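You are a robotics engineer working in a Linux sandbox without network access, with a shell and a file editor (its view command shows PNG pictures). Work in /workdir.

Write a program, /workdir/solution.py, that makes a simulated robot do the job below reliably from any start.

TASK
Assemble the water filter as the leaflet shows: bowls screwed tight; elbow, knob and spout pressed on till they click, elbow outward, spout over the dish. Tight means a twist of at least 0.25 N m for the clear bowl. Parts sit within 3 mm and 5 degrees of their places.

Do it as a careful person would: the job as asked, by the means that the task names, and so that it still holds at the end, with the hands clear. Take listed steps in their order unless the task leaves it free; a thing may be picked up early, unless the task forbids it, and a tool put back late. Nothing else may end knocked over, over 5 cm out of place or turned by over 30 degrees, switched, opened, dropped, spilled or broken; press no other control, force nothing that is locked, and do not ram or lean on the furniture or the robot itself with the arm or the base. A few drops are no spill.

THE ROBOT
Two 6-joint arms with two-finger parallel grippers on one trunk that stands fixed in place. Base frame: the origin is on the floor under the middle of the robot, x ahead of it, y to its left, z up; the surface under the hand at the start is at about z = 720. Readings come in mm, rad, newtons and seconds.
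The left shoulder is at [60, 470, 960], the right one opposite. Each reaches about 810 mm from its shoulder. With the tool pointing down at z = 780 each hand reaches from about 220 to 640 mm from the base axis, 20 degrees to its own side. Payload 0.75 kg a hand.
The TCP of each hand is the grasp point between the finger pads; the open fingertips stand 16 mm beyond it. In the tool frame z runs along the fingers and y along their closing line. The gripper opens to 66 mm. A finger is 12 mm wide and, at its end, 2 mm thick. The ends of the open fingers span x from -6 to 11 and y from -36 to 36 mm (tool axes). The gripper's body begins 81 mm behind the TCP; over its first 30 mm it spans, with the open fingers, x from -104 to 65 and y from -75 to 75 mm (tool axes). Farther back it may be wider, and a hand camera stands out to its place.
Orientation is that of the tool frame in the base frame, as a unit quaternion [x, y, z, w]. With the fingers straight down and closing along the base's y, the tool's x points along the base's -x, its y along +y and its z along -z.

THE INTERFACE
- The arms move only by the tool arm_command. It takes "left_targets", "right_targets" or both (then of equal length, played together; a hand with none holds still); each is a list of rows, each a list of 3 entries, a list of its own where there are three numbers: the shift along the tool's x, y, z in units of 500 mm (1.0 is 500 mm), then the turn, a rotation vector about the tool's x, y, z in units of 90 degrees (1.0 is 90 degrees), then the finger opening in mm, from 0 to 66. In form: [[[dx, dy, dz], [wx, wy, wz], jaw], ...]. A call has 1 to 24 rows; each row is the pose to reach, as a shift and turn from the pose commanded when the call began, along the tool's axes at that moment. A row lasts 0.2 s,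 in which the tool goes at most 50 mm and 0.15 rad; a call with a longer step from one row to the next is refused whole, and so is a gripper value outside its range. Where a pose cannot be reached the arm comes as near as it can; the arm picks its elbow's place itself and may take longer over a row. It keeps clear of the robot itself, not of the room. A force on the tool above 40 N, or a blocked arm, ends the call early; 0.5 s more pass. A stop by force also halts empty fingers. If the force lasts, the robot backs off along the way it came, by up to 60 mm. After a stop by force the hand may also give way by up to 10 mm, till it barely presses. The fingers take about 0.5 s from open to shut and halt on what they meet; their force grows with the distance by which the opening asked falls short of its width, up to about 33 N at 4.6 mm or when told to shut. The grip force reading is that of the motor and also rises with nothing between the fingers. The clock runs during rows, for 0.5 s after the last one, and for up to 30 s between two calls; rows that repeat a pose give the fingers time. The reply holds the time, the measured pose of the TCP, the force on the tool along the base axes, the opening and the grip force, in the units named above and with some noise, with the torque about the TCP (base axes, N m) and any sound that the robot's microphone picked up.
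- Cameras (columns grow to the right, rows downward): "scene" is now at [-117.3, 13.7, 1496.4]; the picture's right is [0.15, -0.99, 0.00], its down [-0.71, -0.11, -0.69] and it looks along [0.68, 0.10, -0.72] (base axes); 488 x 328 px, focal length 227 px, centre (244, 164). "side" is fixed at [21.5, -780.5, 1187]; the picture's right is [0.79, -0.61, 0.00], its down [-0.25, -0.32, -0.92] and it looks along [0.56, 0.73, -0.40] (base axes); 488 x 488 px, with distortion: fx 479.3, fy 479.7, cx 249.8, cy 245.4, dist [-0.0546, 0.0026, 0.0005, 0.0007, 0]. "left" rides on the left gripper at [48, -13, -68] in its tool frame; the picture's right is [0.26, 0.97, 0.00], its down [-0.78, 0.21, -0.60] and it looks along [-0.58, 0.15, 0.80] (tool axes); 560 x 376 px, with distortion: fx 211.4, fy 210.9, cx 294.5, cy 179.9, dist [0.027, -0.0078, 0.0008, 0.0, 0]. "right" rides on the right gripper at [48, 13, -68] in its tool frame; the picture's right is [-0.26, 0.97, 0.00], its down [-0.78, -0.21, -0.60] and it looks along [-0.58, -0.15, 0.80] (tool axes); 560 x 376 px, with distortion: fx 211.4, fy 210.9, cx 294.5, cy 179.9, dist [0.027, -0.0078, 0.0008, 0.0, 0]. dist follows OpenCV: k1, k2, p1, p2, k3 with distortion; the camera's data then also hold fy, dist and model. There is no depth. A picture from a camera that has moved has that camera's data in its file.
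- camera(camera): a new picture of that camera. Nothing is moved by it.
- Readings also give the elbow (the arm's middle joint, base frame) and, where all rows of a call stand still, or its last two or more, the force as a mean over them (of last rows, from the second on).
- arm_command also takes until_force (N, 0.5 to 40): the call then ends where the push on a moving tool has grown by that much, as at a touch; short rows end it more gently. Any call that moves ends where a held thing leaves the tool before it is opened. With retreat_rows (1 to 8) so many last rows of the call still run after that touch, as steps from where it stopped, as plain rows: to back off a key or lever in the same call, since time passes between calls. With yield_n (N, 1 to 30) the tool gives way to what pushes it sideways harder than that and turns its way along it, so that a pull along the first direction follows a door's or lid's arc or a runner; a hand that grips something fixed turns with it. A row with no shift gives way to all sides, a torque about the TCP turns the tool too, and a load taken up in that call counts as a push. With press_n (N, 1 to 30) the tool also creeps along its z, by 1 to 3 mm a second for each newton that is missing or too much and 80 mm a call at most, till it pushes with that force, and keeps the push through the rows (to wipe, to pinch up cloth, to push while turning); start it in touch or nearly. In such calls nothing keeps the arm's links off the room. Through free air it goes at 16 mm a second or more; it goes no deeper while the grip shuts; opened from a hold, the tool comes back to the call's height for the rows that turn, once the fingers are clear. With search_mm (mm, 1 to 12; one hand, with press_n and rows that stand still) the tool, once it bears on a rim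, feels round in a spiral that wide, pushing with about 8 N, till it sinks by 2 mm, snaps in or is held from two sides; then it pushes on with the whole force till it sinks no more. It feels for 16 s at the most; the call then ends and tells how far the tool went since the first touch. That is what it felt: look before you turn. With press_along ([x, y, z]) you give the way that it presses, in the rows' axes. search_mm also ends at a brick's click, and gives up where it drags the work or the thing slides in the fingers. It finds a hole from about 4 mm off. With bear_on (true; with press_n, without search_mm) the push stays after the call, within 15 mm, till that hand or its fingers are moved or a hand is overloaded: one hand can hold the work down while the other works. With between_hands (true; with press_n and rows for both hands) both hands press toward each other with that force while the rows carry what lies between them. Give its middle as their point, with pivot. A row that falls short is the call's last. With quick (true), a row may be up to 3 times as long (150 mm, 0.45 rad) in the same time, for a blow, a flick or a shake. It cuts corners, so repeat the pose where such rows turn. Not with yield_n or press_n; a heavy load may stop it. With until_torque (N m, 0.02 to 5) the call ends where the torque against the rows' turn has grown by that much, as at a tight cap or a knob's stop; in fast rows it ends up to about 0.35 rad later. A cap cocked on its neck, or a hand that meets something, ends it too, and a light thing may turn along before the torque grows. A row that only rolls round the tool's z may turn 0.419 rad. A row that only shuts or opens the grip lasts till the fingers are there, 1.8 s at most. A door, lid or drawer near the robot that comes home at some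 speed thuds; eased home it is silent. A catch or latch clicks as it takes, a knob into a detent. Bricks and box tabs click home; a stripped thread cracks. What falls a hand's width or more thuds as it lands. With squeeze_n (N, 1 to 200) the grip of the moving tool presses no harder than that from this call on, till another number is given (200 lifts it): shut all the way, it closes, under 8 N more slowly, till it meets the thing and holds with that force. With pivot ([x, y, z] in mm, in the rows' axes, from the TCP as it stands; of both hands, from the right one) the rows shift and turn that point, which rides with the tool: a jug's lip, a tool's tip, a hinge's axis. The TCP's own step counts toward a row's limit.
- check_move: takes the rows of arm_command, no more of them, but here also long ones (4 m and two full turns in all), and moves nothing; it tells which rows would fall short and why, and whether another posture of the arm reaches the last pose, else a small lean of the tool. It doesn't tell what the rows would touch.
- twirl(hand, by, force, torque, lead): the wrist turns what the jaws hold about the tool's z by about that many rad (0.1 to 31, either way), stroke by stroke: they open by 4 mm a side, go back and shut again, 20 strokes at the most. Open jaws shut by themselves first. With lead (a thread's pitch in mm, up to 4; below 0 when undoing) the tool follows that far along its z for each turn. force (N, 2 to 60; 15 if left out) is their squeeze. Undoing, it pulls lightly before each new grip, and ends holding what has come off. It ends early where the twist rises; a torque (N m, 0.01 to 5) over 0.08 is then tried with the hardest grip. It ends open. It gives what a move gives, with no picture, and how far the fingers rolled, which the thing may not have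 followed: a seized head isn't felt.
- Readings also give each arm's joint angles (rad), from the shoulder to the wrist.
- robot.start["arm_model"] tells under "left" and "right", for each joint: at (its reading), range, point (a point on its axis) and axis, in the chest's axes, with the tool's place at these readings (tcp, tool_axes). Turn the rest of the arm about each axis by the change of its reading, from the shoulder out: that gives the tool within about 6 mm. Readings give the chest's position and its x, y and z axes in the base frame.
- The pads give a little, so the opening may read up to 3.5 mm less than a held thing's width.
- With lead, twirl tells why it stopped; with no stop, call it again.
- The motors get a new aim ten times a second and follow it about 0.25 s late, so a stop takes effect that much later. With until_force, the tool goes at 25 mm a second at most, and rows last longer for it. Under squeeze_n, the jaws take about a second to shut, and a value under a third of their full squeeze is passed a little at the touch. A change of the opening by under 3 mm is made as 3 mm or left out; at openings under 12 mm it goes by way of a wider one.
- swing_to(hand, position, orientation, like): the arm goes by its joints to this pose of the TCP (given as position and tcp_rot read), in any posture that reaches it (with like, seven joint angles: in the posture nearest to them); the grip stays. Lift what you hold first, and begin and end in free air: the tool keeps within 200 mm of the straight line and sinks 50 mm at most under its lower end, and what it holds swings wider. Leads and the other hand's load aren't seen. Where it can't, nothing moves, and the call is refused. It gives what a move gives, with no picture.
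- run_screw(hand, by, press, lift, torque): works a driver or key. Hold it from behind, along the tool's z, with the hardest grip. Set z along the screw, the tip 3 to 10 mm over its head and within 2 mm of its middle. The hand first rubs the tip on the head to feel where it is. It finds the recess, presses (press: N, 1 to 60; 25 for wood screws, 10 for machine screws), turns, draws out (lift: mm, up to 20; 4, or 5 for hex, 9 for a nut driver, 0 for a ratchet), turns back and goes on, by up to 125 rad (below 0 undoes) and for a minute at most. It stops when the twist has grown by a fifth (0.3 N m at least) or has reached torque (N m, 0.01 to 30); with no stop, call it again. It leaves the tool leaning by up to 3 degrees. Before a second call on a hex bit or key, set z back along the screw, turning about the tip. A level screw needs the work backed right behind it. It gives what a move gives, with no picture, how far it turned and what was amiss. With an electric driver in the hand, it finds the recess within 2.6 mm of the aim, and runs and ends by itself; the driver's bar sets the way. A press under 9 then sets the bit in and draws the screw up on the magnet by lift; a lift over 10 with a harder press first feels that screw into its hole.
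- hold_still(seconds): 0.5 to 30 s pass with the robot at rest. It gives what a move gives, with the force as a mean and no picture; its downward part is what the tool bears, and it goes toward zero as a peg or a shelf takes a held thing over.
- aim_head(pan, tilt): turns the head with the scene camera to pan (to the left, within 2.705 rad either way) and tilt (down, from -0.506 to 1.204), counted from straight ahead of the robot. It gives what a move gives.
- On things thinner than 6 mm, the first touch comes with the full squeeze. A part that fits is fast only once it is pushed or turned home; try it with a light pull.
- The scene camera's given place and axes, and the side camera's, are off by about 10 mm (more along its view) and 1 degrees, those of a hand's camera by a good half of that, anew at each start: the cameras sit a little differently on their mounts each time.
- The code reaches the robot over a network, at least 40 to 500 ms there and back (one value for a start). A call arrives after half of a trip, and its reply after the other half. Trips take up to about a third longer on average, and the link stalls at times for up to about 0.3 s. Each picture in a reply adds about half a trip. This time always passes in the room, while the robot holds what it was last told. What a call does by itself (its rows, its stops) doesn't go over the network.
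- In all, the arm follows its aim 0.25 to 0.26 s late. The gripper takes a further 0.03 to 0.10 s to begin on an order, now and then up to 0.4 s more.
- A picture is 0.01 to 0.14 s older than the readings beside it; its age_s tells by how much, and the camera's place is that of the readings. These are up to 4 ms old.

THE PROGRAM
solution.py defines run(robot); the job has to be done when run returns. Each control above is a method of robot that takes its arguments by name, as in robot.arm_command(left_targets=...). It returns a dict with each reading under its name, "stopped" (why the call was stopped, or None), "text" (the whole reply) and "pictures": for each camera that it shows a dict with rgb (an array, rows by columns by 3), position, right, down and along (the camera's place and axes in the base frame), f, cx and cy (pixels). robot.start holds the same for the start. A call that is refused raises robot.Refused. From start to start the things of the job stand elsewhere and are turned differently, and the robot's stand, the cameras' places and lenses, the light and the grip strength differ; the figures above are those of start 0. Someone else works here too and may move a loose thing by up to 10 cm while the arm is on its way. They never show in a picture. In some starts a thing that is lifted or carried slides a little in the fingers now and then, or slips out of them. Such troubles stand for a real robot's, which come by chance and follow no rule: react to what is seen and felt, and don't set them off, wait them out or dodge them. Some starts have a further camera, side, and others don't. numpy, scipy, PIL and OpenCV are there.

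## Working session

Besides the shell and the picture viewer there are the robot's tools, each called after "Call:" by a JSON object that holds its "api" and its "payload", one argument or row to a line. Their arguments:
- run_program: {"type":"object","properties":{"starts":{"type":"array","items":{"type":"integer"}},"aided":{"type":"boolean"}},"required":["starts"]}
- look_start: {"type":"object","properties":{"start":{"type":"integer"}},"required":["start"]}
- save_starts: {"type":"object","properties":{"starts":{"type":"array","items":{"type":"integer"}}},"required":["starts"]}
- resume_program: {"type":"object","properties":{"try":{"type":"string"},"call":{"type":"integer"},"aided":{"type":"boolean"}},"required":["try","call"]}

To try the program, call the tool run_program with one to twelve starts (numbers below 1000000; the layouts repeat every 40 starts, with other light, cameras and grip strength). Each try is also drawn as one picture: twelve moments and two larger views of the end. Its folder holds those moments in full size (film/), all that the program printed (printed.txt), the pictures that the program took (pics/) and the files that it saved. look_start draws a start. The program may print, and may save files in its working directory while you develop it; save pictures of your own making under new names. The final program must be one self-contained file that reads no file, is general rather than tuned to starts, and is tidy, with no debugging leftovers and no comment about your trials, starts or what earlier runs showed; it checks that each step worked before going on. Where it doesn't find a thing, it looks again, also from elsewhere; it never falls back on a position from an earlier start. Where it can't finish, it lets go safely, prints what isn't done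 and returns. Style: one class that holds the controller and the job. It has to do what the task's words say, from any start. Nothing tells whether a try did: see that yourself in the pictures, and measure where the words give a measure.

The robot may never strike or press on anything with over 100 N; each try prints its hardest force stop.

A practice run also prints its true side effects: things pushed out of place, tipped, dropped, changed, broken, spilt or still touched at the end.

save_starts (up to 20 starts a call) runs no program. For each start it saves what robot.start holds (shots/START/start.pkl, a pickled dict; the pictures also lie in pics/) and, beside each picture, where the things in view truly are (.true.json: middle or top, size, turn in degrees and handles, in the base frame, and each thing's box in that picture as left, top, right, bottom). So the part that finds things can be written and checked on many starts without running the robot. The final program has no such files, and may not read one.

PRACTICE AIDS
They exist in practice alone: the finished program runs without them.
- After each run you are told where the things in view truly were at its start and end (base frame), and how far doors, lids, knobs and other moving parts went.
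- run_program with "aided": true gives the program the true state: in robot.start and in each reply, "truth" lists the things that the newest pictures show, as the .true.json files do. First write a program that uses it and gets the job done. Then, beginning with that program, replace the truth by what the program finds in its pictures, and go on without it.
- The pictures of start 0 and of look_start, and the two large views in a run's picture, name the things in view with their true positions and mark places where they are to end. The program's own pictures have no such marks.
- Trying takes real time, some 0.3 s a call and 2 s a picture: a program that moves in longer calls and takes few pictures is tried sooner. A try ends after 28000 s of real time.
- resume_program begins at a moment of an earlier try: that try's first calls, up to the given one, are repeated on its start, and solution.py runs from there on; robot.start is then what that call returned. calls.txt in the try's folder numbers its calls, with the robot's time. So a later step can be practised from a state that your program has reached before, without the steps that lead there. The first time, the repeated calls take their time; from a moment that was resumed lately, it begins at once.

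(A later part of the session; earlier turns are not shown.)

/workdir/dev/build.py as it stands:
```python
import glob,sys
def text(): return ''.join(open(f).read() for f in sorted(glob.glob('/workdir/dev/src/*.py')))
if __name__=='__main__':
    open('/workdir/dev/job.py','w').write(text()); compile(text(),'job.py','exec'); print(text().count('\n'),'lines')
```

```bash
cd /workdir && cat dev/src/c_models.py
```

```text
# ---------------------------------------------------------------- the things

NECKS = (133.7, 46.5, -40.7)
DECK, NECK_TOP, TRAY, PEG_TOP = 27.5, 42.7, 9.7, 41.4
INLET, TAP, OUTLET, SEAT = (0.2, 198.8), (-27.9, -113.9), (24.25, -114), (0, -185)
CANDLES, PRESS_FITS = ('sediment', 'carbon', 'ceramic'), ('elbow', 'knob', 'spout')
STEPS = [(name, shift([0, y, height])) for names, height in ((3 * ['ring'], DECK), (CANDLES, DECK), (3 * ['bowl'], DECK + 4))
         for name, y in zip(names, NECKS)]
STEPS += [('elbow', shift([*INLET, DECK]) @ spin(2, np.pi / 2)), ('knob', shift([*TAP, DECK])), ('dish', shift([*SEAT, TRAY])),
          ('grid', shift([*SEAT, TRAY + 19])),
          ('spout', shift([*OUTLET, DECK]) @ spin(2, np.arctan2(*np.subtract(SEAT, OUTLET)[::-1])))]
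MOVABLE = {name for name, _ in STEPS} - {'ring'}  # What can be set down on the table and taken anew.
PITCH = 3.0  # Of the bowls' thread.
TIGHT, TIGHT_ENOUGH = 0.48, 0.4  # The twist to be read at the wrist, whose own friction adds about 0.1 N m.
HOOK = np.radians(12)  # How far a ring is tilted to hook it over its neck.
UPRIGHT = np.eye(4)
END_FOR_END = shift(94.5 * Z) @ spin(0, np.pi)  # A candle's ends are alike.
AROUND = np.radians(np.arange(0, 360, 15))
COCKED = [spin(2, turn) @ shift([foot, 0, 2]) @ spin(1, tilt) @ shift([-27, 0, -2])  # How a ring may lean on its neck.
          for foot, tilt in ((26.5, 0.3), (31.5, 0.44), (38, 0.44), (45, 0.42)) for turn in AROUND]
LEANS = np.array([UPRIGHT] + [shift((9 + 25 * tilt) * Z) @ spin(2, turn) @ spin(1, tilt) @ spin(2, -turn) @ shift(-9 * Z)
                              for tilt in (0.08, 0.16, 0.24) for turn in AROUND])  # How the spout may lean on its peg.
STAND_OFF, LIFT = 55.0, 40.0
REGRASP = 2.5  # The cost of setting a thing down on its way.
PAD, TIP = np.array([2.5, 0, 9]), np.array([2.7, 0, 16])
# Places, headings and tilts of the left hand from which its camera covers its half of the table.
LOOKOUTS = ((400, 120, 965, -0.5, 0), (490, 130, 1020, -0.4, 0.2), (540, 310, 1020, 0, 0.25),
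            (550, 470, 965, -0.1, 0.1), (420, 500, 965, -0.1, 0), (400, 330, 965, 0.1, 0),
            (230, 170, 965, -0.4, 0), (250, 330, 965, -0.1, -0.1), (250, 470, 965, 0.1, 0))


def bulk(rounds=(), boxes=()):
    """The room that a thing takes: cylinders (foot, axis, length, radius, bore) and boxes (corners)."""
    rounds = [(np.array(foot, float), unit(axis), *sizes) for foot, axis, *sizes in rounds]
    balls, turn = [], np.linspace(0, 2 * np.pi, 10, endpoint=False)
    for foot, axis, length, radius, _ in rounds:
        if length > 2 * radius or radius < 6:
            heights = np.linspace(min(radius, length / 2), max(length - radius, length / 2), int(length / max(radius, 8)) + 1)
            balls += [np.r_[foot + height * axis, radius] for height in heights]
        if radius >= 6:
            rim = carry(frame(foot, axis, axis[[1, 2, 0]]), radius * np.c_[np.cos(turn), np.sin(turn), 0 * turn])
            balls += list(np.c_[np.r_[rim, rim + length * axis], np.zeros(20)])
    balls += [np.r_[corner, 0] for low, high in boxes for corner in zip(*mesh(*zip(low, high)))]
    return NS(rounds=rounds, boxes=np.reshape(boxes, (-1, 2, 3)), balls=np.array(balls))


def distance(room, points):
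    """How far points, given in a thing's frame, are outside of it."""
    beyond = []
    for foot, axis, length, radius, bore in room.rounds:
        height = (points - foot) @ axis
        out = norm(points - foot - height[..., None] * axis)
        off_wall = np.maximum(out - radius, bore - out) if bore else out - radius
        beyond.append(np.stack([off_wall, np.maximum(-height, height - length)], -1))
    beyond += [np.maximum(low - points, points - high) for low, high in room.boxes]
    return np.min([norm(np.maximum(b, 0)) + np.minimum(b.max(-1), 0) for b in beyond], 0)


def bottom(room, pose):
    """The height of a thing's lowest point."""
    return (carry(pose, room.balls[:, :3])[:, 2] - room.balls[:, 3]).min()


def hand_balls(side, width):
    """Balls that cover the hand at this opening, as x, y, z and radius in the tool's frame."""
    balls = [(x, y * (width / 2 + out), 16 - depth, 0.03 * depth)
             for depth in (0, 6, 13, 22, 33, 46, 62) for y in (1, -1) for x in (8 + 0.25 * depth, -3 - 0.36 * depth)
             for out in (0.1 * depth, 2.3 + min(0.435 * depth, 25))]
    balls += [(20, y * (width / 2 + out), -52, 10) for y in (1, -1) for out in (13, 19)]
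    balls += [(x, y, -84, 23) for x in (-14, 8) for y in (-58, -29, 0, 29, 58)]
    balls += [(44, -10 * side, -75, 25), (-96, 0, -111, 28), (-58, 0, -116, 26)]
    balls += [(0, 0, -125, 34), (0, 0, -165, 34), (0, 0, -205, 42)]
    return np.array(balls)


def opening_for(width):
    return min(width + 11.5, 66.0)


def grips(point, width, tilts, headings=(0,), pad=8.0, penalty=0.0):
    """Ways to hold a thing, with a point of it between the pads, pad mm beyond the TCP."""
    heading, tilt = np.radians(mesh(headings, tilts))
    return [(T, width, penalty) for T in pointing(np.array(point, float), heading, tilt) @ shift([-2.5, 0, -pad])]


def circle(radius, height, count=8):
    turn = np.linspace(0, 2 * np.pi, count, endpoint=False)
    return np.c_[radius * np.cos(turn), radius * np.sin(turn), np.full(count, height)]


def block(xs, ys, zs):
    return np.c_[tuple(mesh(xs, ys, zs))]


def kind(form, room, probes, holds, rests, rise, mouth, symmetric=True, drop=0.0, clarity=0.4, **more):
    """A kind of part. Its origin is where it meets its seat, and z points up from there.

    At the height rise it is clear of the seat, at mouth it begins to enter, and at drop it is let go.
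    clarity is the share of its edges that has to show where it is said to be.
    """
    poses, widths, penalties = map(np.array, zip(*holds))
    return NS(form=form, room=room, probes=probes, holds=poses, widths=widths, penalties=penalties, rests=rests, rise=rise,
              mouth=mouth, symmetric=symmetric, drop=drop, clarity=clarity, middle=room.balls[:, :3].mean(0), **more)


def lying(height, droop=0.0, roll=0.0):
    return shift(height * Z) @ spin(1, np.radians(90 + droop)) @ spin(2, np.radians(roll))


def ring_kind():
    form = shape(tubes=[(circle(27, 2, 48)[np.arange(-1, 48)], 2.0, 'red')])
    probes = ('red', 2, circle(27, 2, 24)), ('red', -1, circle(18, 2)), ('red', -1, circle(36, 2))
    holds = grips((0, 27, 2), 4, range(-60, 61, 10), (0, 180), pad=12)
    holds += grips((0, 27, 2), 4, range(-60, 61, 15), (0, 180), pad=8.5, penalty=2)
    rests = [UPRIGHT, shift(12 * Z), shift(DECK * Z), shift((DECK + 12) * Z) @ spin(1, 0.4)]
    return kind(form, bulk([((0, 0, 0), Z, 4, 29, 25)]), probes, holds, rests, 31, 15, drop=19, clarity=0.55)


def candle_kind(colour):
    form = shape([((0, 0, 0), Z, 4.5, 20.4, 0, 0.7, 'grey', 'f'), ((0, 0, 4.5), Z, 85.5, 19.8, 0, 0, colour, 's'),
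                  ((0, 0, 90), Z, 4.5, 20.4, 6.4, 0.7, 'grey grey black', 'tTf')])
    holds = grips((0, 0, 78), 40, range(-90, 91, 10)) + grips((0, 0, 58), 40, range(-90, 91, 15), penalty=0.3)
    probes = ((colour, 0.7, np.r_[circle(12, 12, 4), circle(12, 36, 4), circle(12, 60, 4)]), ('grey', 0.4, circle(14, 93, 6)),
              ('table', 0.2, circle(32, 0)), (colour, -0.4, circle(34, 12)), ('grey', -0.3, circle(32, 93, 6)))
    return kind(form, bulk([((0, 0, 0), Z, 95, 20.5, 0)]), probes, holds, [UPRIGHT, lying(20.5)], 38, 22)


def bowl_kind():
    form = shape([((0, 0, 0), Z, 16, 29, 24.6, 0.7, 'blue', 'sftFT'), ((0, 0, 16), Z, 83, 26, 25.99, 5, 'glass', 'st')])
    holds = grips((0, 0, 80), 52, range(-100, 101, 10)) + grips((0, 0, 55), 52, range(-105, 106, 15), penalty=0.3)
    holds += grips((0, 0, 32), 52, range(45, 136, 15), pad=10, penalty=1) + grips((0, 0, 8), 58, range(60, 136, 15), penalty=1)
    holds += grips((0, 0, 82), 52, range(-100, 101, 20), pad=12, penalty=1.5)
    probes = (('blue', 1, circle(27, 8, 12)), ('glass', 0.4, np.r_[circle(14, 54, 4), circle(14, 84, 4)]),
              ('blue', -0.5, np.r_[circle(40, 8), circle(14, 54, 4)]))
    room = bulk([((0, 0, 0), Z, 16, 29, 0), ((0, 0, 16), Z, 83, 26, 0)])
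    return kind(form, room, probes, holds, [UPRIGHT, lying(29.5, 2)], 104, 11, drop=8, clarity=0.27)


def elbow_kind():
    form = shape([((0, 0, 0), Z, 31, 9.6, 5, 0.7, 'blue', 'sf'), ((0, 0, 24), Z, 10, 9.6, 0, 3, 'blue', 't'),
                  ((0, 0, 24.8), X, 21.2, 6.1, 0, 0, 'blue', 's'), ((21.2, 0, 24.8), X, 5.1, 7.3, 0, 0.7, 'blue', 'sft')],
                 step=1.5)
    holds = grips((0, 0, 23), 19, range(-70, 71, 10), (0, 180))
    for pad in (11, 13):
        holds += grips((8.3, 0, 24.8), 36, range(-120, 121, 15), (83, 90, 97, -83, -90, -97), pad, pad / 3 - 2.5)
        for turn in np.radians((85, 95, -85, -95)):
            end_to_end = grips((0, 0, 0), 34, range(-45, 46, 15), (0, 180), pad, pad / 3 - 2)
            holds += [(shift(17 * Z) @ spin(0, turn) @ T, *rest) for T, *rest in end_to_end]
    probes = (('blue', 0.6, block((-5, 5), 0, (4, 16, 29))), ('blue', 0.4, block((15, 22), 0, 25)),
              ('blue', -0.9, np.r_[block((-19, 22), 0, 4), block((-19, 36), 0, 25), block((0, 20), 0, 43), [(0, 0, -10)]]))
    return kind(form, bulk([((0, 0, 0), Z, 34, 9.6, 0), ((0, 0, 24.8), X, 26.3, 7.3, 0)]), probes, holds,
                [UPRIGHT, lying(9.6, 2, 85), lying(9.6, 2, -85)], 28, 14, symmetric=False)


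def knob_kind():
    form = shape([((0, 0, 0), Z, 15, 14, 0, 0.2, 'green', 'sf'), ((0, 0, 15), Z, 6, 13.8, 0, 3.3, 'green', 't')], step=2)
    probes = ('green', 1, circle(8, 18)), ('green', -0.7, circle(24, 18))
    holds = grips((0, 0, 15), 28, range(-70, 71, 10), pad=10)
    return kind(form, bulk([((0, 0, 0), Z, 21, 14, 0)]), probes, holds, [UPRIGHT], 28, 14)


def dish_kind():
    form = shape([((0, 0, 0), Z, 23.6, 28, 24.3, 0.7, 'slate slate black', 'sftT')])
    probes = ('slate', 1, np.r_[circle(22, 24, 12), circle(22, 6), circle(8, 6, 4)]), ('slate', -0.8, circle(37, 24, 12))
    holds = grips((0, 0, 16), 56, range(-60, 61, 10), pad=10)
    return kind(form, bulk([((0, 0, 0), Z, 24, 28, 0)]), probes, holds, [UPRIGHT], 22, 6)


def grid_kind():
    form = shape([((0, 0, 5), Z, 9, 28, 0, 0.3, 'table chrome', 't')])
    probes = ('grey', 1, np.r_[circle(23, 13, 12), circle(10, 13, 6)]), ('grey', -0.8, circle(35, 13, 12))
    holds = grips((0, 0, 10), 56, range(-60, 61, 10), pad=12)
    return kind(form, bulk([((0, 0, 0), Z, 14, 28, 0)]), probes, holds, [UPRIGHT], 22, 5)


def either_way(*angles):
    return [sign * value for sign in (1, -1) for value in angles]


def spout_kind(on_peg=False):
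    """The thin stem swings in the fingers, so the spout is set on its peg by its socket, and then turned by its top."""
    x, z = np.array([(0, 37), (0, 130), (9, 142.5), (20, 149.5), (55, 150.5), (71, 144), (75, 131), (75.5, 111)]).T
    tube, radius = np.c_[x, 0 * x, z], 3.85
    lengths = np.r_[0, np.cumsum(norm(np.diff(tube, axis=0)))]
    spine = np.stack([np.interp(np.arange(20, lengths[-1], 5), lengths, values) for values in tube.T], 1)
    form = shape([((0, 0, 0), Z, 29, 9.5, 0, 0.7, 'chrome', 'sf'), ((0, 0, 28), Z, 9, 9.5, 0, 8, 'chrome', 't')],
                 tubes=[(tube, radius, 'chrome')])
    room = bulk([((0, 0, 0), Z, 31, 10, 0)] + [(a, b - a, norm(b - a), 4.3, 0) for a, b in zip(tube, tube[1:])])
    if on_peg:
        holds = grips((0, 0, 128), 8, range(-50, 51, 10), (0, 180), 9)
        holds += grips((0, 0, 114), 8, either_way(35, 50, 65), either_way(30, 60, 90, 120, 150), 11, 3)
        holds += grips((0, 0, 46), 8, either_way(35, 50, 65), either_way(30, 60, 90, 120, 150), 11, 8)
    else:
        holds = grips((0, 0, 18), 20, either_way(48, 54, 60, 70, 85, 100, 115), either_way(60, 75, 90, 105, 120), 10.5)
        for piece, pad, penalty in ((shift(48 * Z), 11.5, 1), (shift(80 * Z), 12.5, 1.5), (shift(115 * Z), 13, 2),
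                                    (shift([37, 0, 150]) @ spin(1, np.pi / 2), 13.5, 2.5), (shift([75, 0, 122]), 13.5, 3)):
            across = grips((0, 0, 0), 8, either_way(55, 72, 90, 108, 125), either_way(78, 90, 102), pad, penalty)
            holds += [(piece @ T, *rest) for T, *rest in across]
    core = np.r_[block(0, 0, (8, 22, 45, 60, 75, 90, 105, 120)), tube[2:], [(37, 0, 152)]]
    beside = np.r_[block((-12, 12), 0, (45, 75, 105)), block(37, 0, (140, 164)), block((63, 88), 0, 120)]
    probes = ('chrome', 1, core), ('chrome', -0.8, beside)
    rests = [lying(height, droop, roll) for height, droop in ((11, 2.5), (11, -2), (17, 5), (10.5, -9)) for roll in (90, -90)]
    return kind(form, room, probes, holds, rests, 28, 14, symmetric=False, clarity=0.36, spine=spine, radius=radius)


def base_kind():
    necks = [((0, y, DECK), Z, NECK_TOP - DECK, 24.5, 21.05) for y in NECKS]
    spigots = [((0, y, DECK), Z, 22.1, 5.9, 0) for y in NECKS]
    pegs = [((*place, DECK), Z, PEG_TOP - DECK, radius, 0) for place, radius in ((INLET, 4.8), (TAP, 3.9), (OUTLET, 6.4))]
    seat = ((*SEAT, TRAY), Z, 6.3, 32, 28.8)
    body, tray = ((-49.9, -141.5, 0), (49.9, 223.5, DECK)), ((-37.8, -223.5, 0), (37.8, -138.5, TRAY))
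    form = shape([(*r, 0, 'white white shade', 'T') for r in necks + [seat]] + [(*r, 0, 'shade white', 't') for r in spigots]
                 + [(*r, 0.7, colour, 'st') for r, colour in zip(pegs, ('blue', 'brass', 'shade'))],
                 [(*body, 4.75, 'white'), (*tray, 1, 'white')])
    probes = (('white', 1.0, block((-36, 36), np.linspace(-130, 210, 12), DECK)),
              ('white', 0.2, block((-20, 20), (-170, -205), TRAY)),
              ('table', 0.4, block((-90, 68), np.linspace(-130, 210, 8), DECK)),
              ('table', 0.3, block((-30, 0, 30), (-250, 244), DECK)))
    return NS(form=form, room=bulk(necks + spigots + pegs + [seat], [body, tray]), probes=probes, middle=np.zeros(3))


def fixture(form, room, probes, rest=UPRIGHT):
    return NS(form=form, room=room, probes=probes, rests=[rest], symmetric=False, middle=room.balls[:, :3].mean(0))


def rack_kind():
    plate = (-30.5, -124, 0), (30.5, 124, 4)
    probes = (('wood', 0.7, block((-24, 24), np.linspace(-117, 117, 9), 4)), ('wood', 0.7, block((-24, 0, 24), (-117, 117), 4)),
              ('wood', -0.8, np.r_[block((-39, 39), (-100, 0, 100), 4), block((-15, 15), (-133, 133), 4)]))
    rails = [((x - 4, -120, 0), (x + 4, 120, 12)) for x in (-13.5, 13.5)]
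    return fixture(shape(boxes=[(*plate, 0.5, 'wood')]), bulk(boxes=[plate] + rails), probes)


def stand_kind():
    plate, post = ((-29, -90, 0), (29, 90, 7)), ((-14, -78, 0), Z, 114)
    probes = (('wood', 0.6, block((-22, 22), np.linspace(-82, 82, 6), 4)), ('wood', 0.4, block(-14, -78, (36, 60, 84, 102))),
              ('wood', -0.8, np.r_[block((-38, 38), (-60, 0, 60), 4), block((-15, 15), (-99, 99), 4)]))
    room = bulk([(*post, 10, 0), ((8, -5, 0), Z, 21, 6.5, 0), ((8, 54, 0), Z, 21, 4.5, 0)], [plate])
    return fixture(shape([(*post, 9, 0, 1, 'wood', 'st')], [(*plate, 0.5, 'wood')]), room, probes)


def leaflet_kind():
    lines = [(-205 * Y, 205 * Y, -Z, 80, 'grey')] + [(210 * out + 5 * Z, 210 * out + 120 * Z, out, 30, 'grey') for out in (Y, -Y)]
    across = np.linspace(-200, 200, 11)
    probes = (('grey', 1, block(0, across, (13, 40, 101))), ('table', 0.5, block(-9, across, -4)),
              ('table', 0.5, block(0, (-221, 221), (13, 40))))
    return fixture(shape(lines=lines), bulk(boxes=[((-4, -214, 0), (100, 214, 301))]), probes, spin(1, np.radians(27)))


KINDS = dict(leaflet=leaflet_kind(), stand=stand_kind(), rack=rack_kind(),
             ring=ring_kind(), sediment=candle_kind('grey'), carbon=candle_kind('black'), ceramic=candle_kind('orange'),
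             bowl=bowl_kind(), elbow=elbow_kind(), knob=knob_kind(), dish=dish_kind(), grid=grid_kind(), spout=spout_kind())
ON_PEG = dict(KINDS, spout=spout_kind(on_peg=True))
BASE = base_kind()
ON_STAND = shift([8, -5, 7]) @ spin(2, np.arctan2(-73, -22))
# Where things may stand, seen from the filter's base, as long as the table has not been looked over.
UNSEEN = bulk(boxes=[((-500, -900, 0), (500, 900, 170)), ((150, -300, 0), (500, 300, 275))])
HAND = bulk([(-400 * Z, Z, 380, 120, 0)])
BODY = bulk(boxes=[((-400, -700, 750), (158, 700, 835))])
# The robot keeps these balls round its hand off its body.
BODY_GUARD = np.array([(x, side * y, z, radius) for side in (1, -1)
                       for x, y, z, radius in ((0, 25, -9, 53), (-48, 36, -40, 41), (-2, 29, -87, 76), (-107, 31, -101, 35))])
```

```bash
cd /workdir && python3 dev/final.py && cp solution.py tmp/final_059.py && rm -rf dev/src_059 && cp -r dev/src dev/src_059 && python3 -c "import ast;ast.parse(open('solution.py').read())" && head -30 solution.py && grep -n "note(\|open(\|pickle" solution.py | head; rm -rf runs/055_* runs/056_*/pics
```

```text
unused local plan cost
unused local plan cost
unused global _
2070 lines; longest 130 ; >130: 0
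"""Assembles the water filter with two soft arms and the cameras on their hands.

Lengths are in mm and angles in rad. A pose is a 4 x 4 matrix in the robot's base frame.
"""
from contextlib import suppress
from functools import lru_cache
from itertools import permutations, product
from types import SimpleNamespace as NS

import cv2
import numpy as np
from scipy.sparse.csgraph import dijkstra
from scipy.spatial.transform import Rotation

cv2.setNumThreads(1)
X, Y, Z = np.eye(3)
TABLE = 720.0


# ---------------------------------------------------------------- geometry

def dot(a, b):
    return np.einsum('...i,...i', a, b)


def norm(v):
    return np.sqrt(dot(v, v))


def unit(v):
```

Call:
{"api": "run_program", "payload": {
  "starts": [310,311,312,313,314,315,316,317,318,319]
}}

```text
start 310: the program ran to its end; ended at 1867 s after 1040 calls; force stops 0; side effects: none; picture: runs/059_start310/film.png
truly, at the start (base frame, mm): red seal ring middle [367.0, 124.0, 734.0], turned -90.0 degrees; sediment candle middle [600.0, 346.0, 767.0], turned 47.0 degrees; red seal ring middle [365.0, 29.0, 734.0], turned -88.0 degrees; carbon candle middle [570.0, 497.0, 767.0], turned 67.0 degrees; red seal ring middle [364.0, -47.0, 734.0], turned -90.0 degrees; ceramic candle middle [577.0, 24.0, 767.0], turned 11.0 degrees; drip dish middle [347.0, -347.0, 732.0], turned 90.0 degrees; drip grid middle [445.0, -319.0, 727.0], turned 140.0 degrees; clear bowl middle [336.0, 293.0, 748.0], turned 89.0 degrees; clear bowl middle [495.0, 384.0, 748.0], turned 172.0 degrees; clear bowl middle [358.0, 407.0, 748.0], turned 12.0 degrees; blue inlet elbow middle [602.0, -426.0, 729.0], turned -17.0 degrees; green knob middle [388.0, -174.0, 730.0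], turned -140.0 degrees; chrome spout middle [517.0, -408.0, 735.0], turned -67.0 degrees; filter base middle [475.0, 2.0, 746.0], turned -90.0 degrees
truly, at the end (base frame, mm): red seal ring middle [473.0, 49.0, 750.0], turned -41.0 degrees; sediment candle middle [473.0, 136.0, 795.0], turned 34.0 degrees; red seal ring middle [473.0, 135.0, 750.0], turned -109.0 degrees; carbon candle middle [473.0, 49.0, 795.0], turned 22.0 degrees; red seal ring middle [475.0, -39.0, 750.0], turned -30.0 degrees; ceramic candle middle [474.0, -38.0, 795.0], turned 54.0 degrees; drip dish middle [475.0, -183.0, 743.0], turned 106.0 degrees; drip grid middle [475.0, -183.0, 756.0], turned -179.0 degrees; clear bowl middle [473.0, 48.0, 801.0], turned 175.0 degrees; clear bowl middle [473.0, 135.0, 801.0], turned 86.0 degrees; clear bowl middle [474.0, -39.0, 801.0], turned 124.0 degrees; blue inlet elbow middle [473.0, 209.0, 765.0], turned -90.0 degrees; green knob middle [446.0, -112.0, 759.0], turned -114.0 degrees; chrome spout middle [487.0, -145.0, 827.0], turned -92.0 degrees
A bowl is tight: the wrist read 0.50 N m.
A bowl is tight: the wrist read 0.49 N m.
Mishap: the bowl is not where it was.
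A bowl is tight: the wrist read 0.49 N m.
Mishap: the spout does not go into its seat.
The filter is assembled.

start 311: the program ran to its end; ended at 1435 s after 811 calls; force stops 0; side effects: none; picture: runs/059_start311/film.png
truly, at the start (base frame, mm): red seal ring middle [314.0, 127.0, 734.0], turned -90.0 degrees; sediment candle middle [364.0, 288.0, 767.0], turned 97.0 degrees; red seal ring middle [314.0, 40.0, 734.0], turned -90.0 degrees; carbon candle middle [294.0, 370.0, 767.0], turned 137.0 degrees; red seal ring middle [314.0, -47.0, 734.0], turned -90.0 degrees; ceramic candle middle [322.0, 201.0, 767.0], turned 154.0 degrees; drip dish middle [658.0, -354.0, 732.0], turned 74.0 degrees; drip grid middle [321.0, -298.0, 727.0], turned -94.0 degrees; clear bowl middle [627.0, 291.0, 748.0], turned 137.0 degrees; clear bowl middle [380.0, 411.0, 748.0], turned -106.0 degrees; clear bowl middle [559.0, 409.0, 748.0], turned -14.0 degrees; blue inlet elbow middle [557.0, -234.0, 733.0], turned -40.0 degrees; green knob middle [301.0, -139.0, 730.0], turned 24.0 degrees; chrome spout middle [465.0, -376.0, 734.0], turned 31.0 degrees; filter base middle [425.0, 2.0, 746.0], turned -90.0 degrees; leaflet middle [705.0, -62.0, 853.0], turned -84.0 degrees
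truly, at the end (base frame, mm): red seal ring middle [422.0, 49.0, 750.0], turned -132.0 degrees; sediment candle middle [423.0, 137.0, 795.0], turned 81.0 degrees; red seal ring middle [423.0, 138.0, 750.0], turned -120.0 degrees; carbon candle middle [422.0, 50.0, 795.0], turned 12.0 degrees; red seal ring middle [423.0, -38.0, 750.0], turned -31.0 degrees; ceramic candle middle [421.0, -37.0, 795.0], turned 71.0 degrees; drip dish middle [421.0, -181.0, 743.0], turned 163.0 degrees; drip grid middle [420.0, -182.0, 756.0], turned -38.0 degrees; clear bowl middle [423.0, 137.0, 801.0], turned 55.0 degrees; clear bowl middle [422.0, 50.0, 801.0], turned -170.0 degrees; clear bowl middle [422.0, -37.0, 801.0], turned 168.0 degrees; blue inlet elbow middle [423.0, 210.0, 765.0], turned -88.0 degrees; green knob middle [393.0, -110.0, 759.0], turned 15.0 degrees; chrome spout middle [435.0, -144.0, 827.0], turned -90.0 degrees
A bowl is tight: the wrist read 0.49 N m.
A bowl is tight: the wrist read 0.49 N m.
A bowl is tight: the wrist read 0.51 N m.
The filter is assembled.

start 312: the program ran to its end; ended at 1326 s after 802 calls; force stops 0; side effects: none; picture: runs/059_start312/film.png
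truly, at the start (base frame, mm): red seal ring middle [364.0, 177.0, 734.0], turned -90.0 degrees; sediment candle middle [587.0, 318.0, 767.0], turned 156.0 degrees; red seal ring middle [369.0, 102.0, 734.0], turned -90.0 degrees; carbon candle middle [512.0, 469.0, 767.0], turned 33.0 degrees; red seal ring middle [363.0, 19.0, 734.0], turned -89.0 degrees; ceramic candle middle [366.0, 270.0, 767.0], turned -80.0 degrees; drip dish middle [339.0, -271.0, 732.0], turned 162.0 degrees; drip grid middle [667.0, -269.0, 727.0], turned 134.0 degrees; clear bowl middle [384.0, 471.0, 748.0], turned 14.0 degrees; clear bowl middle [423.0, 359.0, 748.0], turned 4.0 degrees; clear bowl middle [619.0, 437.0, 748.0], turned 138.0 degrees; blue inlet elbow middle [401.0, -385.0, 729.0], turned 134.0 degrees; green knob middle [515.0, -383.0, 730.0], turned 43.0 degrees; chrome spout middle [539.0, -211.0, 730.0], turned -76.0 degrees; filter base middle [475.0, 52.0, 746.0], turned -90.0 degrees
truly, at the end (base frame, mm): red seal ring middle [459.0, 194.0, 750.0], turned -112.0 degrees; sediment candle middle [459.0, 194.0, 795.0], turned 173.0 degrees; red seal ring middle [463.0, 21.0, 750.0], turned -72.0 degrees; carbon candle middle [461.0, 107.0, 795.0], turned -22.0 degrees; red seal ring middle [461.0, 107.0, 750.0], turned -133.0 degrees; ceramic candle middle [462.0, 20.0, 795.0], turned 69.0 degrees; drip dish middle [465.0, -123.0, 743.0], turned -180.0 degrees; drip grid middle [464.0, -123.0, 756.0], turned 130.0 degrees; clear bowl middle [461.0, 107.0, 801.0], turned 178.0 degrees; clear bowl middle [462.0, 20.0, 801.0], turned 153.0 degrees; clear bowl middle [459.0, 194.0, 801.0], turned 56.0 degrees; blue inlet elbow middle [458.0, 268.0, 765.0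], turned -88.0 degrees; green knob middle [436.0, -53.0, 759.0], turned 70.0 degrees; chrome spout middle [478.0, -86.0, 827.0], turned -90.0 degrees
A bowl is tight: the wrist read 0.53 N m.
A bowl is tight: the wrist read 0.49 N m.
A bowl is tight: the wrist read 0.67 N m.
The filter is assembled.

start 313: the program ran to its end; ended at 1495 s after 898 calls; force stops 0; side effects: none; picture: runs/059_start313/film.png
truly, at the start (base frame, mm): red seal ring middle [364.0, 34.0, 734.0], turned -88.0 degrees; sediment candle middle [357.0, 127.0, 767.0], turned -135.0 degrees; red seal ring middle [362.0, -54.0, 734.0], turned -88.0 degrees; carbon candle middle [388.0, 423.0, 767.0], turned -113.0 degrees; red seal ring middle [364.0, -147.0, 734.0], turned -90.0 degrees; ceramic candle middle [437.0, 265.0, 767.0], turned 70.0 degrees; drip dish middle [636.0, -423.0, 732.0], turned 101.0 degrees; drip grid middle [344.0, -336.0, 727.0], turned 49.0 degrees; clear bowl middle [716.0, 166.0, 748.0], turned -57.0 degrees; clear bowl middle [588.0, 213.0, 748.0], turned 93.0 degrees; clear bowl middle [328.0, 297.0, 748.0], turned -37.0 degrees; blue inlet elbow middle [580.0, -275.0, 729.0], turned -135.0 degrees; green knob middle [586.0, -153.0, 730.0], turned -121.0 degrees; chrome spout middle [448.0, -429.0, 730.0], turned 179.0 degrees; filter base middle [475.0, -98.0, 746.0], turned -90.0 degrees
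truly, at the end (base frame, mm): red seal ring middle [466.0, 38.0, 750.0], turned -130.0 degrees; sediment candle middle [466.0, 38.0, 795.0], turned 85.0 degrees; red seal ring middle [471.0, -135.0, 750.0], turned -147.0 degrees; carbon candle middle [468.0, -48.0, 795.0], turned 55.0 degrees; red seal ring middle [469.0, -49.0, 750.0], turned -42.0 degrees; ceramic candle middle [471.0, -136.0, 795.0], turned 175.0 degrees; drip dish middle [474.0, -280.0, 743.0], turned 155.0 degrees; drip grid middle [475.0, -280.0, 756.0], turned 77.0 degrees; clear bowl middle [471.0, -136.0, 801.0], turned 136.0 degrees; clear bowl middle [467.0, 38.0, 801.0], turned 51.0 degrees; clear bowl middle [469.0, -49.0, 801.0], turned 178.0 degrees; blue inlet elbow middle [465.0, 111.0, 765.0], turned -89.0 degrees; green knob middle [444.0, -209.0, 759.0], turned -46.0 degrees; chrome spout middle [488.0, -242.0, 827.0], turned -88.0 degrees
Mishap: the load has slipped out of the fingers.
A bowl is tight: the wrist read 0.50 N m.
A bowl is tight: the wrist read 0.52 N m.
A bowl is tight: the wrist read 0.48 N m.
The filter is assembled.

start 314: the program ran to its end; ended at 1711 s after 919 calls; force stops 0; side effects: none; picture: runs/059_start314/film.png
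truly, at the start (base frame, mm): red seal ring middle [364.0, 27.0, 734.0], turned -90.0 degrees; sediment candle middle [374.0, 280.0, 767.0], turned -176.0 degrees; red seal ring middle [368.0, -51.0, 734.0], turned -91.0 degrees; carbon candle middle [433.0, 347.0, 767.0], turned -20.0 degrees; red seal ring middle [364.0, -147.0, 734.0], turned -90.0 degrees; ceramic candle middle [582.0, 100.0, 767.0], turned 38.0 degrees; drip dish middle [385.0, -461.0, 732.0], turned -135.0 degrees; drip grid middle [481.0, -380.0, 727.0], turned -3.0 degrees; clear bowl middle [475.0, 197.0, 769.0], turned -89.0 degrees; clear bowl middle [360.0, 117.0, 748.0], turned -72.0 degrees; clear bowl middle [548.0, 378.0, 748.0], turned 111.0 degrees; blue inlet elbow middle [682.0, -389.0, 729.0], turned 98.0 degrees; green knob middle [377.0, -334.0, 730.0], turned -55.0 degrees; chrome spout middle [552.0, -522.0, 733.0], turned 168.0 degrees; filter base middle [475.0, -98.0, 746.0], turned -90.0 degrees; leaflet middle [746.0, -115.0, 853.0], turned -87.0 degrees
truly, at the end (base frame, mm): red seal ring middle [464.0, 33.0, 750.0], turned -72.0 degrees; sediment candle middle [464.0, 33.0, 795.0], turned -28.0 degrees; red seal ring middle [463.0, -141.0, 750.0], turned -139.0 degrees; carbon candle middle [463.0, -53.0, 795.0], turned 111.0 degrees; red seal ring middle [464.0, -54.0, 750.0], turned -52.0 degrees; ceramic candle middle [463.0, -140.0, 795.0], turned 97.0 degrees; drip dish middle [461.0, -285.0, 743.0], turned -90.0 degrees; drip grid middle [460.0, -285.0, 756.0], turned 56.0 degrees; clear bowl middle [464.0, 33.0, 801.0], turned -41.0 degrees; clear bowl middle [463.0, -141.0, 801.0], turned -80.0 degrees; clear bowl middle [463.0, -54.0, 801.0],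 turned 145.0 degrees; blue inlet elbow middle [465.0, 106.0, 765.0], turned -91.0 degrees; green knob middle [434.0, -214.0, 759.0], turned 20.0 degrees; chrome spout middle [476.0, -248.0, 827.0], turned -91.0 degrees
Mishap: the ring does not show where it should in the fingers.
A bowl is tight: the wrist read 0.60 N m.
A bowl is tight: the wrist read 0.55 N m.
A bowl is tight: the wrist read 0.49 N m.
Mishap: the elbow is not where it was.
The filter is assembled.

start 315: the program ran to its end; ended at 1645 s after 977 calls; force stops 0; side effects: none; picture: runs/059_start315/film.png
truly, at the start (base frame, mm): red seal ring middle [314.0, 77.0, 734.0], turned -85.0 degrees; sediment candle middle [318.0, 313.0, 767.0], turned 65.0 degrees; red seal ring middle [314.0, -10.0, 734.0], turned -90.0 degrees; carbon candle middle [414.0, 282.0, 767.0], turned 8.0 degrees; red seal ring middle [314.0, -97.0, 734.0], turned -90.0 degrees; ceramic candle middle [551.0, 14.0, 767.0], turned 88.0 degrees; drip dish middle [690.0, -398.0, 732.0], turned 74.0 degrees; drip grid middle [272.0, -250.0, 727.0], turned -90.0 degrees; clear bowl middle [332.0, 456.0, 748.0], turned -64.0 degrees; clear bowl middle [567.0, 418.0, 748.0], turned 20.0 degrees; clear bowl middle [602.0, 242.0, 748.0], turned -92.0 degrees; blue inlet elbow middle [523.0, -195.0, 729.0], turned 147.0 degrees; green knob middle [383.0, -405.0, 730.0], turned -58.0 degrees; chrome spout middle [500.0, -439.0, 732.0], turned 27.0 degrees; filter base middle [425.0, -48.0, 746.0], turned -90.0 degrees; leaflet middle [717.0, -107.0, 853.0], turned -93.0 degrees
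truly, at the end (base frame, mm): red seal ring middle [421.0, 90.0, 750.0], turned -128.0 degrees; sediment candle middle [422.0, 90.0, 795.0], turned 50.0 degrees; red seal ring middle [421.0, -83.0, 750.0], turned -47.0 degrees; carbon candle middle [422.0, 4.0, 795.0], turned -32.0 degrees; red seal ring middle [421.0, 4.0, 750.0], turned 84.0 degrees; ceramic candle middle [420.0, -84.0, 795.0], turned 137.0 degrees; drip dish middle [690.0, -398.0, 732.0], turned 74.0 degrees; drip grid middle [272.0, -250.0, 727.0], turned -90.0 degrees; clear bowl middle [422.0, 91.0, 801.0], turned 86.0 degrees; clear bowl middle [420.0, -83.0, 801.0], turned 160.0 degrees; clear bowl middle [421.0, 4.0, 801.0], turned 161.0 degrees; blue inlet elbow middle [422.0, 164.0, 765.0], turned -90.0 degrees; green knob middle [371.0, -393.0, 733.0], turned -81.0 degrees; chrome spout middle [500.0, -439.0, 732.0], turned 27.0 degrees
A bowl is tight: the wrist read 0.53 N m.
A bowl is tight: the wrist read 0.53 N m.
A bowl is tight: the wrist read 0.51 N m.
Mishap: the elbow is not where it was.
Mishap: the load has slipped out of the fingers.
Mishap: the knob is not where it was.
Mishap: the knob is not where it was.
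Mishap: the fingers missed the knob.
Mishap: the knob does not go into its seat.
Mishap: the knob is not where it was.
Stopped: the knob is not where it was. Not fitted: knob, dish, grid, spout.

start 316: the program ran to its end; ended at 1685 s after 948 calls; force stops 0; side effects: none; picture: runs/059_start316/film.png
truly, at the start (base frame, mm): red seal ring middle [364.0, 77.0, 734.0], turned -90.0 degrees; sediment candle middle [320.0, 289.0, 767.0], turned -105.0 degrees; red seal ring middle [369.0, -20.0, 734.0], turned -90.0 degrees; carbon candle middle [410.0, 278.0, 767.0], turned -74.0 degrees; red seal ring middle [363.0, -101.0, 734.0], turned -95.0 degrees; ceramic candle middle [647.0, 350.0, 767.0], turned 121.0 degrees; drip dish middle [343.0, -352.0, 732.0], turned 17.0 degrees; drip grid middle [409.0, -445.0, 727.0], turned -5.0 degrees; clear bowl middle [610.0, 31.0, 748.0], turned -86.0 degrees; clear bowl middle [538.0, 289.0, 748.0], turned -1.0 degrees; clear bowl middle [445.0, 459.0, 748.0], turned 156.0 degrees; blue inlet elbow middle [600.0, -72.0, 729.0], turned -37.0 degrees; green knob middle [373.0, -208.0, 730.0], turned -22.0 degrees; chrome spout middle [505.0, -435.0, 730.0], turned 178.0 degrees; filter base middle [475.0, -48.0, 746.0], turned -90.0 degrees; leaflet middle [765.0, 54.0, 853.0], turned -90.0 degrees
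truly, at the end (base frame, mm): red seal ring middle [475.0, 84.0, 750.0], turned -122.0 degrees; sediment candle middle [474.0, 83.0, 795.0], turned -71.0 degrees; red seal ring middle [475.0, -4.0, 750.0], turned -141.0 degrees; carbon candle middle [475.0, -4.0, 795.0], turned 21.0 degrees; red seal ring middle [476.0, -92.0, 750.0], turned -22.0 degrees; ceramic candle middle [476.0, -91.0, 795.0], turned 151.0 degrees; drip dish middle [479.0, -235.0, 743.0], turned 46.0 degrees; drip grid middle [478.0, -235.0, 756.0], turned 65.0 degrees; clear bowl middle [476.0, -91.0, 801.0], turned 103.0 degrees; clear bowl middle [475.0, -4.0, 801.0], turned -169.0 degrees; clear bowl middle [474.0, 83.0, 801.0], turned 177.0 degrees; blue inlet elbow middle [473.0, 156.0, 765.0], turned -89.0 degrees; green knob middle [449.0, -164.0, 759.0], turned -8.0 degrees; chrome spout middle [492.0, -198.0, 827.0], turned -89.0 degrees
A bowl is tight: the wrist read 0.53 N m.
A bowl is tight: the wrist read 0.53 N m.
A bowl is tight: the wrist read 0.52 N m.
Mishap: the elbow has swung in the fingers.
The filter is assembled.

start 317: the program ran to its end; ended at 1358 s after 1002 calls; force stops 0; side effects: wf ceramic on the floor; picture: runs/059_start317/film.png
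truly, at the start (base frame, mm): red seal ring middle [314.0, 177.0, 734.0], turned -90.0 degrees; sediment candle middle [344.0, 544.0, 767.0], turned -142.0 degrees; red seal ring middle [315.0, 85.0, 734.0], turned -86.0 degrees; carbon candle middle [534.0, 115.0, 767.0], turned 151.0 degrees; red seal ring middle [312.0, 5.0, 734.0], turned -87.0 degrees; ceramic candle middle [303.0, 280.0, 767.0], turned -58.0 degrees; drip dish middle [290.0, -105.0, 732.0], turned 10.0 degrees; drip grid middle [385.0, -336.0, 727.0], turned 20.0 degrees; clear bowl middle [469.0, 536.0, 748.0], turned -142.0 degrees; clear bowl middle [362.0, 381.0, 748.0], turned -37.0 degrees; clear bowl middle [642.0, 296.0, 748.0], turned 89.0 degrees; blue inlet elbow middle [295.0, -228.0, 729.0], turned 51.0 degrees; green knob middle [376.0, -228.0, 730.0], turned -94.0 degrees; chrome spout middle [542.0, -336.0, 730.0], turned -91.0 degrees; filter base middle [425.0, 52.0, 746.0], turned -90.0 degrees; leaflet middle [712.0, -13.0, 853.0], turned -90.0 degrees
truly, at the end (base frame, mm): red seal ring middle [425.0, 185.0, 750.0], turned -138.0 degrees; sediment candle middle [425.0, 185.0, 795.0], turned 157.0 degrees; red seal ring middle [426.0, 11.0, 750.0], turned -150.0 degrees; carbon candle middle [425.0, 98.0, 795.0], turned 122.0 degrees; red seal ring middle [424.0, 98.0, 750.0], turned -40.0 degrees; ceramic candle middle [14.0, 412.0, 19.0], turned -101.0 degrees; drip dish middle [290.0, -105.0, 732.0], turned 10.0 degrees; drip grid middle [385.0, -336.0, 727.0], turned 20.0 degrees; clear bowl middle [469.0, 536.0, 748.0], turned -142.0 degrees; clear bowl middle [362.0, 381.0, 748.0], turned -37.0 degrees; clear bowl middle [642.0, 296.0, 748.0], turned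 89.0 degrees; blue inlet elbow middle [295.0, -228.0, 729.0], turned 51.0 degrees; green knob middle [376.0, -228.0, 730.0], turned -94.0 degrees; chrome spout middle [542.0, -336.0, 730.0], turned -91.0 degrees
Mishap: the load has slipped out of the fingers.
Mishap: the ceramic is nowhere to be seen.
Mishap: the ceramic is nowhere to be seen.
Mishap: the ceramic is nowhere to be seen.
Mishap: the ceramic is nowhere to be seen.
Mishap: the ceramic is not where it was.
Stopped: the ceramic is not where it was. Not fitted: ceramic, bowl, bowl, bowl, elbow, knob, dish, grid, spout.

start 318: the program ran to its end; ended at 1611 s after 937 calls; force stops 0; side effects: none; picture: runs/059_start318/film.png
truly, at the start (base frame, mm): red seal ring middle [264.0, -23.0, 734.0], turned -90.0 degrees; sediment candle middle [483.0, 138.0, 767.0], turned -115.0 degrees; red seal ring middle [264.0, -110.0, 734.0], turned -90.0 degrees; carbon candle middle [292.0, 176.0, 767.0], turned -80.0 degrees; red seal ring middle [264.0, -197.0, 734.0], turned -90.0 degrees; ceramic candle middle [402.0, 372.0, 767.0], turned -30.0 degrees; drip dish middle [579.0, -494.0, 732.0], turned -135.0 degrees; drip grid middle [265.0, -469.0, 727.0], turned 72.0 degrees; clear bowl middle [222.0, 80.0, 748.0], turned 50.0 degrees; clear bowl middle [320.0, 250.0, 769.0], turned -87.0 degrees; clear bowl middle [443.0, 270.0, 748.0], turned -88.0 degrees; blue inlet elbow middle [284.0, -353.0, 729.0], turned 80.0 degrees; green knob middle [458.0, -244.0, 730.0], turned -177.0 degrees; chrome spout middle [485.0, -555.0, 731.0], turned 41.0 degrees; filter base middle [375.0, -148.0, 746.0], turned -90.0 degrees; leaflet middle [670.0, -170.0, 853.0], turned -98.0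 degrees
truly, at the end (base frame, mm): red seal ring middle [379.0, -14.0, 750.0], turned -43.0 degrees; sediment candle middle [378.0, -13.0, 795.0], turned -141.0 degrees; red seal ring middle [377.0, -188.0, 750.0], turned -51.0 degrees; carbon candle middle [378.0, -101.0, 795.0], turned 173.0 degrees; red seal ring middle [377.0, -100.0, 750.0], turned -41.0 degrees; ceramic candle middle [377.0, -188.0, 795.0], turned 161.0 degrees; drip dish middle [376.0, -332.0, 743.0], turned -89.0 degrees; drip grid middle [376.0, -332.0, 756.0], turned 112.0 degrees; clear bowl middle [377.0, -101.0, 801.0], turned 144.0 degrees; clear bowl middle [378.0, -14.0, 801.0], turned -167.0 degrees; clear bowl middle [377.0, -188.0, 801.0], turned 91.0 degrees; blue inlet elbow middle [379.0, 60.0, 765.0], turned -91.0 degrees; green knob middle [348.0, -260.0, 759.0], turned 102.0 degrees; chrome spout middle [390.0, -295.0, 827.0], turned -91.0 degrees
A bowl is tight: the wrist read 0.49 N m.
A bowl is tight: the wrist read 0.48 N m.
Mishap: the bowl is not where it was.
A bowl is tight: the wrist read 0.52 N m.
Mishap: the knob has swung in the fingers.
The filter is assembled.

start 319: the program ran to its end; ended at 1554 s after 864 calls; force stops 0; side effects: none; picture: runs/059_start319/film.png
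truly, at the start (base frame, mm): red seal ring middle [309.0, 23.0, 734.0], turned -89.0 degrees; sediment candle middle [452.0, 307.0, 767.0], turned -126.0 degrees; red seal ring middle [314.0, -54.0, 734.0], turned -88.0 degrees; carbon candle middle [316.0, 307.0, 767.0], turned 75.0 degrees; red seal ring middle [311.0, -137.0, 734.0], turned -90.0 degrees; ceramic candle middle [305.0, 211.0, 767.0], turned -159.0 degrees; drip dish middle [664.0, -473.0, 732.0], turned 36.0 degrees; drip grid middle [318.0, -308.0, 727.0], turned -100.0 degrees; clear bowl middle [640.0, 187.0, 748.0], turned -108.0 degrees; clear bowl middle [465.0, 210.0, 748.0], turned 89.0 degrees; clear bowl middle [539.0, 391.0, 748.0], turned -73.0 degrees; blue inlet elbow middle [525.0, -256.0, 729.0], turned 156.0 degrees; green knob middle [531.0, -103.0, 730.0], turned -174.0 degrees; chrome spout middle [483.0, -459.0, 734.0], turned -121.0 degrees; filter base middle [425.0, -98.0, 746.0], turned -90.0 degrees; leaflet middle [720.0, -113.0, 853.0], turned -83.0 degrees
truly, at the end (base frame, mm): red seal ring middle [414.0, 29.0, 750.0], turned -48.0 degrees; sediment candle middle [415.0, 29.0, 795.0], turned -48.0 degrees; red seal ring middle [408.0, -58.0, 750.0], turned -46.0 degrees; carbon candle middle [409.0, -58.0, 795.0], turned 172.0 degrees; red seal ring middle [402.0, -144.0, 750.0], turned -152.0 degrees; ceramic candle middle [403.0, -145.0, 795.0], turned -60.0 degrees; drip dish middle [392.0, -289.0, 743.0], turned -2.0 degrees; drip grid middle [392.0, -289.0, 756.0], turned -89.0 degrees; clear bowl middle [402.0, -145.0, 801.0], turned -104.0 degrees; clear bowl middle [414.0, 29.0, 801.0], turned 26.0 degrees; clear bowl middle [408.0, -58.0, 801.0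], turned 156.0 degrees; blue inlet elbow middle [420.0, 102.0, 765.0], turned -94.0 degrees; green knob middle [369.0, -215.0, 759.0], turned -119.0 degrees; chrome spout middle [408.0, -252.0, 827.0], turned -95.0 degrees
A bowl is tight: the wrist read 0.52 N m.
A bowl is tight: the wrist read 0.63 N m.
A bowl is tight: the wrist read 0.53 N m.
The filter is assembled.
```

```bash
cd /workdir; ls runs/059_start317 runs/059_start317/film; grep -n -i -E "slip|left the|leaves|thud" runs/059_start317/calls.txt | head; sed -n 1,5p runs/059_start317/calls.txt; cat tmp/pp.py
```

```text
runs/059_start317:
calls.txt
film
film.png
pics
printed.txt
solution.py

runs/059_start317/film:
00_0s.png
01_39s.png
02_86s.png
03_150s.png
04_210s.png
05_326s.png
06_452s.png
07_691s.png
08_815s.png
09_956s.png
10_1175s.png
11_1358s.png
1 1.5 s swing_to
2 3.5 s swing_to
3 3.6 s camera
4 5.2 s arm_command
5 5.3 s camera
import cv2,glob,sys,numpy as np,re
# pp.py RUN scale cols list | first-last call : sheet of the program's own pictures, by call number
run,sc,cols=sys.argv[1],float(sys.argv[2]),int(sys.argv[3])
calls=[l.split() for l in open(f'/workdir/runs/{run}/calls.txt')]
cams=[(int(c[0]),c[1]) for c in calls if c[3]=='camera']
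F=sorted((f for f in glob.glob(f'/workdir/runs/{run}/pics/*.png') if not f.split('/')[-1].startswith('000')),key=lambda f:int(f.split('/')[-1].split('_')[0]))
assert len(F)==len(cams),(len(F),len(cams))
want=set()
for s in sys.argv[4].split(','):
    a,_,b=s.partition('-'); want|=set(range(int(a),int(b or a)+1))
ims=[]
for (n,t),f in zip(cams,F):
    if n in want:
        im=cv2.imread(f)[::-1,::-1]
        if len(sys.argv)>5: x0,y0,x1,y1=map(int,sys.argv[5].split(',')); im=im[y0:y1,x0:x1]
        im=cv2.resize(im,None,fx=sc,fy=sc,interpolation=cv2.INTER_AREA if sc<1 else cv2.INTER_CUBIC); cv2.putText(im,f'#{n} {t}s {f.split("/")[-1][:-4]}',(4,14),0,.45,(0,255,255),1); ims.append(im)
while len(ims)%cols: ims.append(0*ims[0])
cv2.imwrite('/workdir/tmp/s.png',np.vstack([np.hstack(ims[i:i+cols]) for i in range(0,len(ims),cols)]))
```

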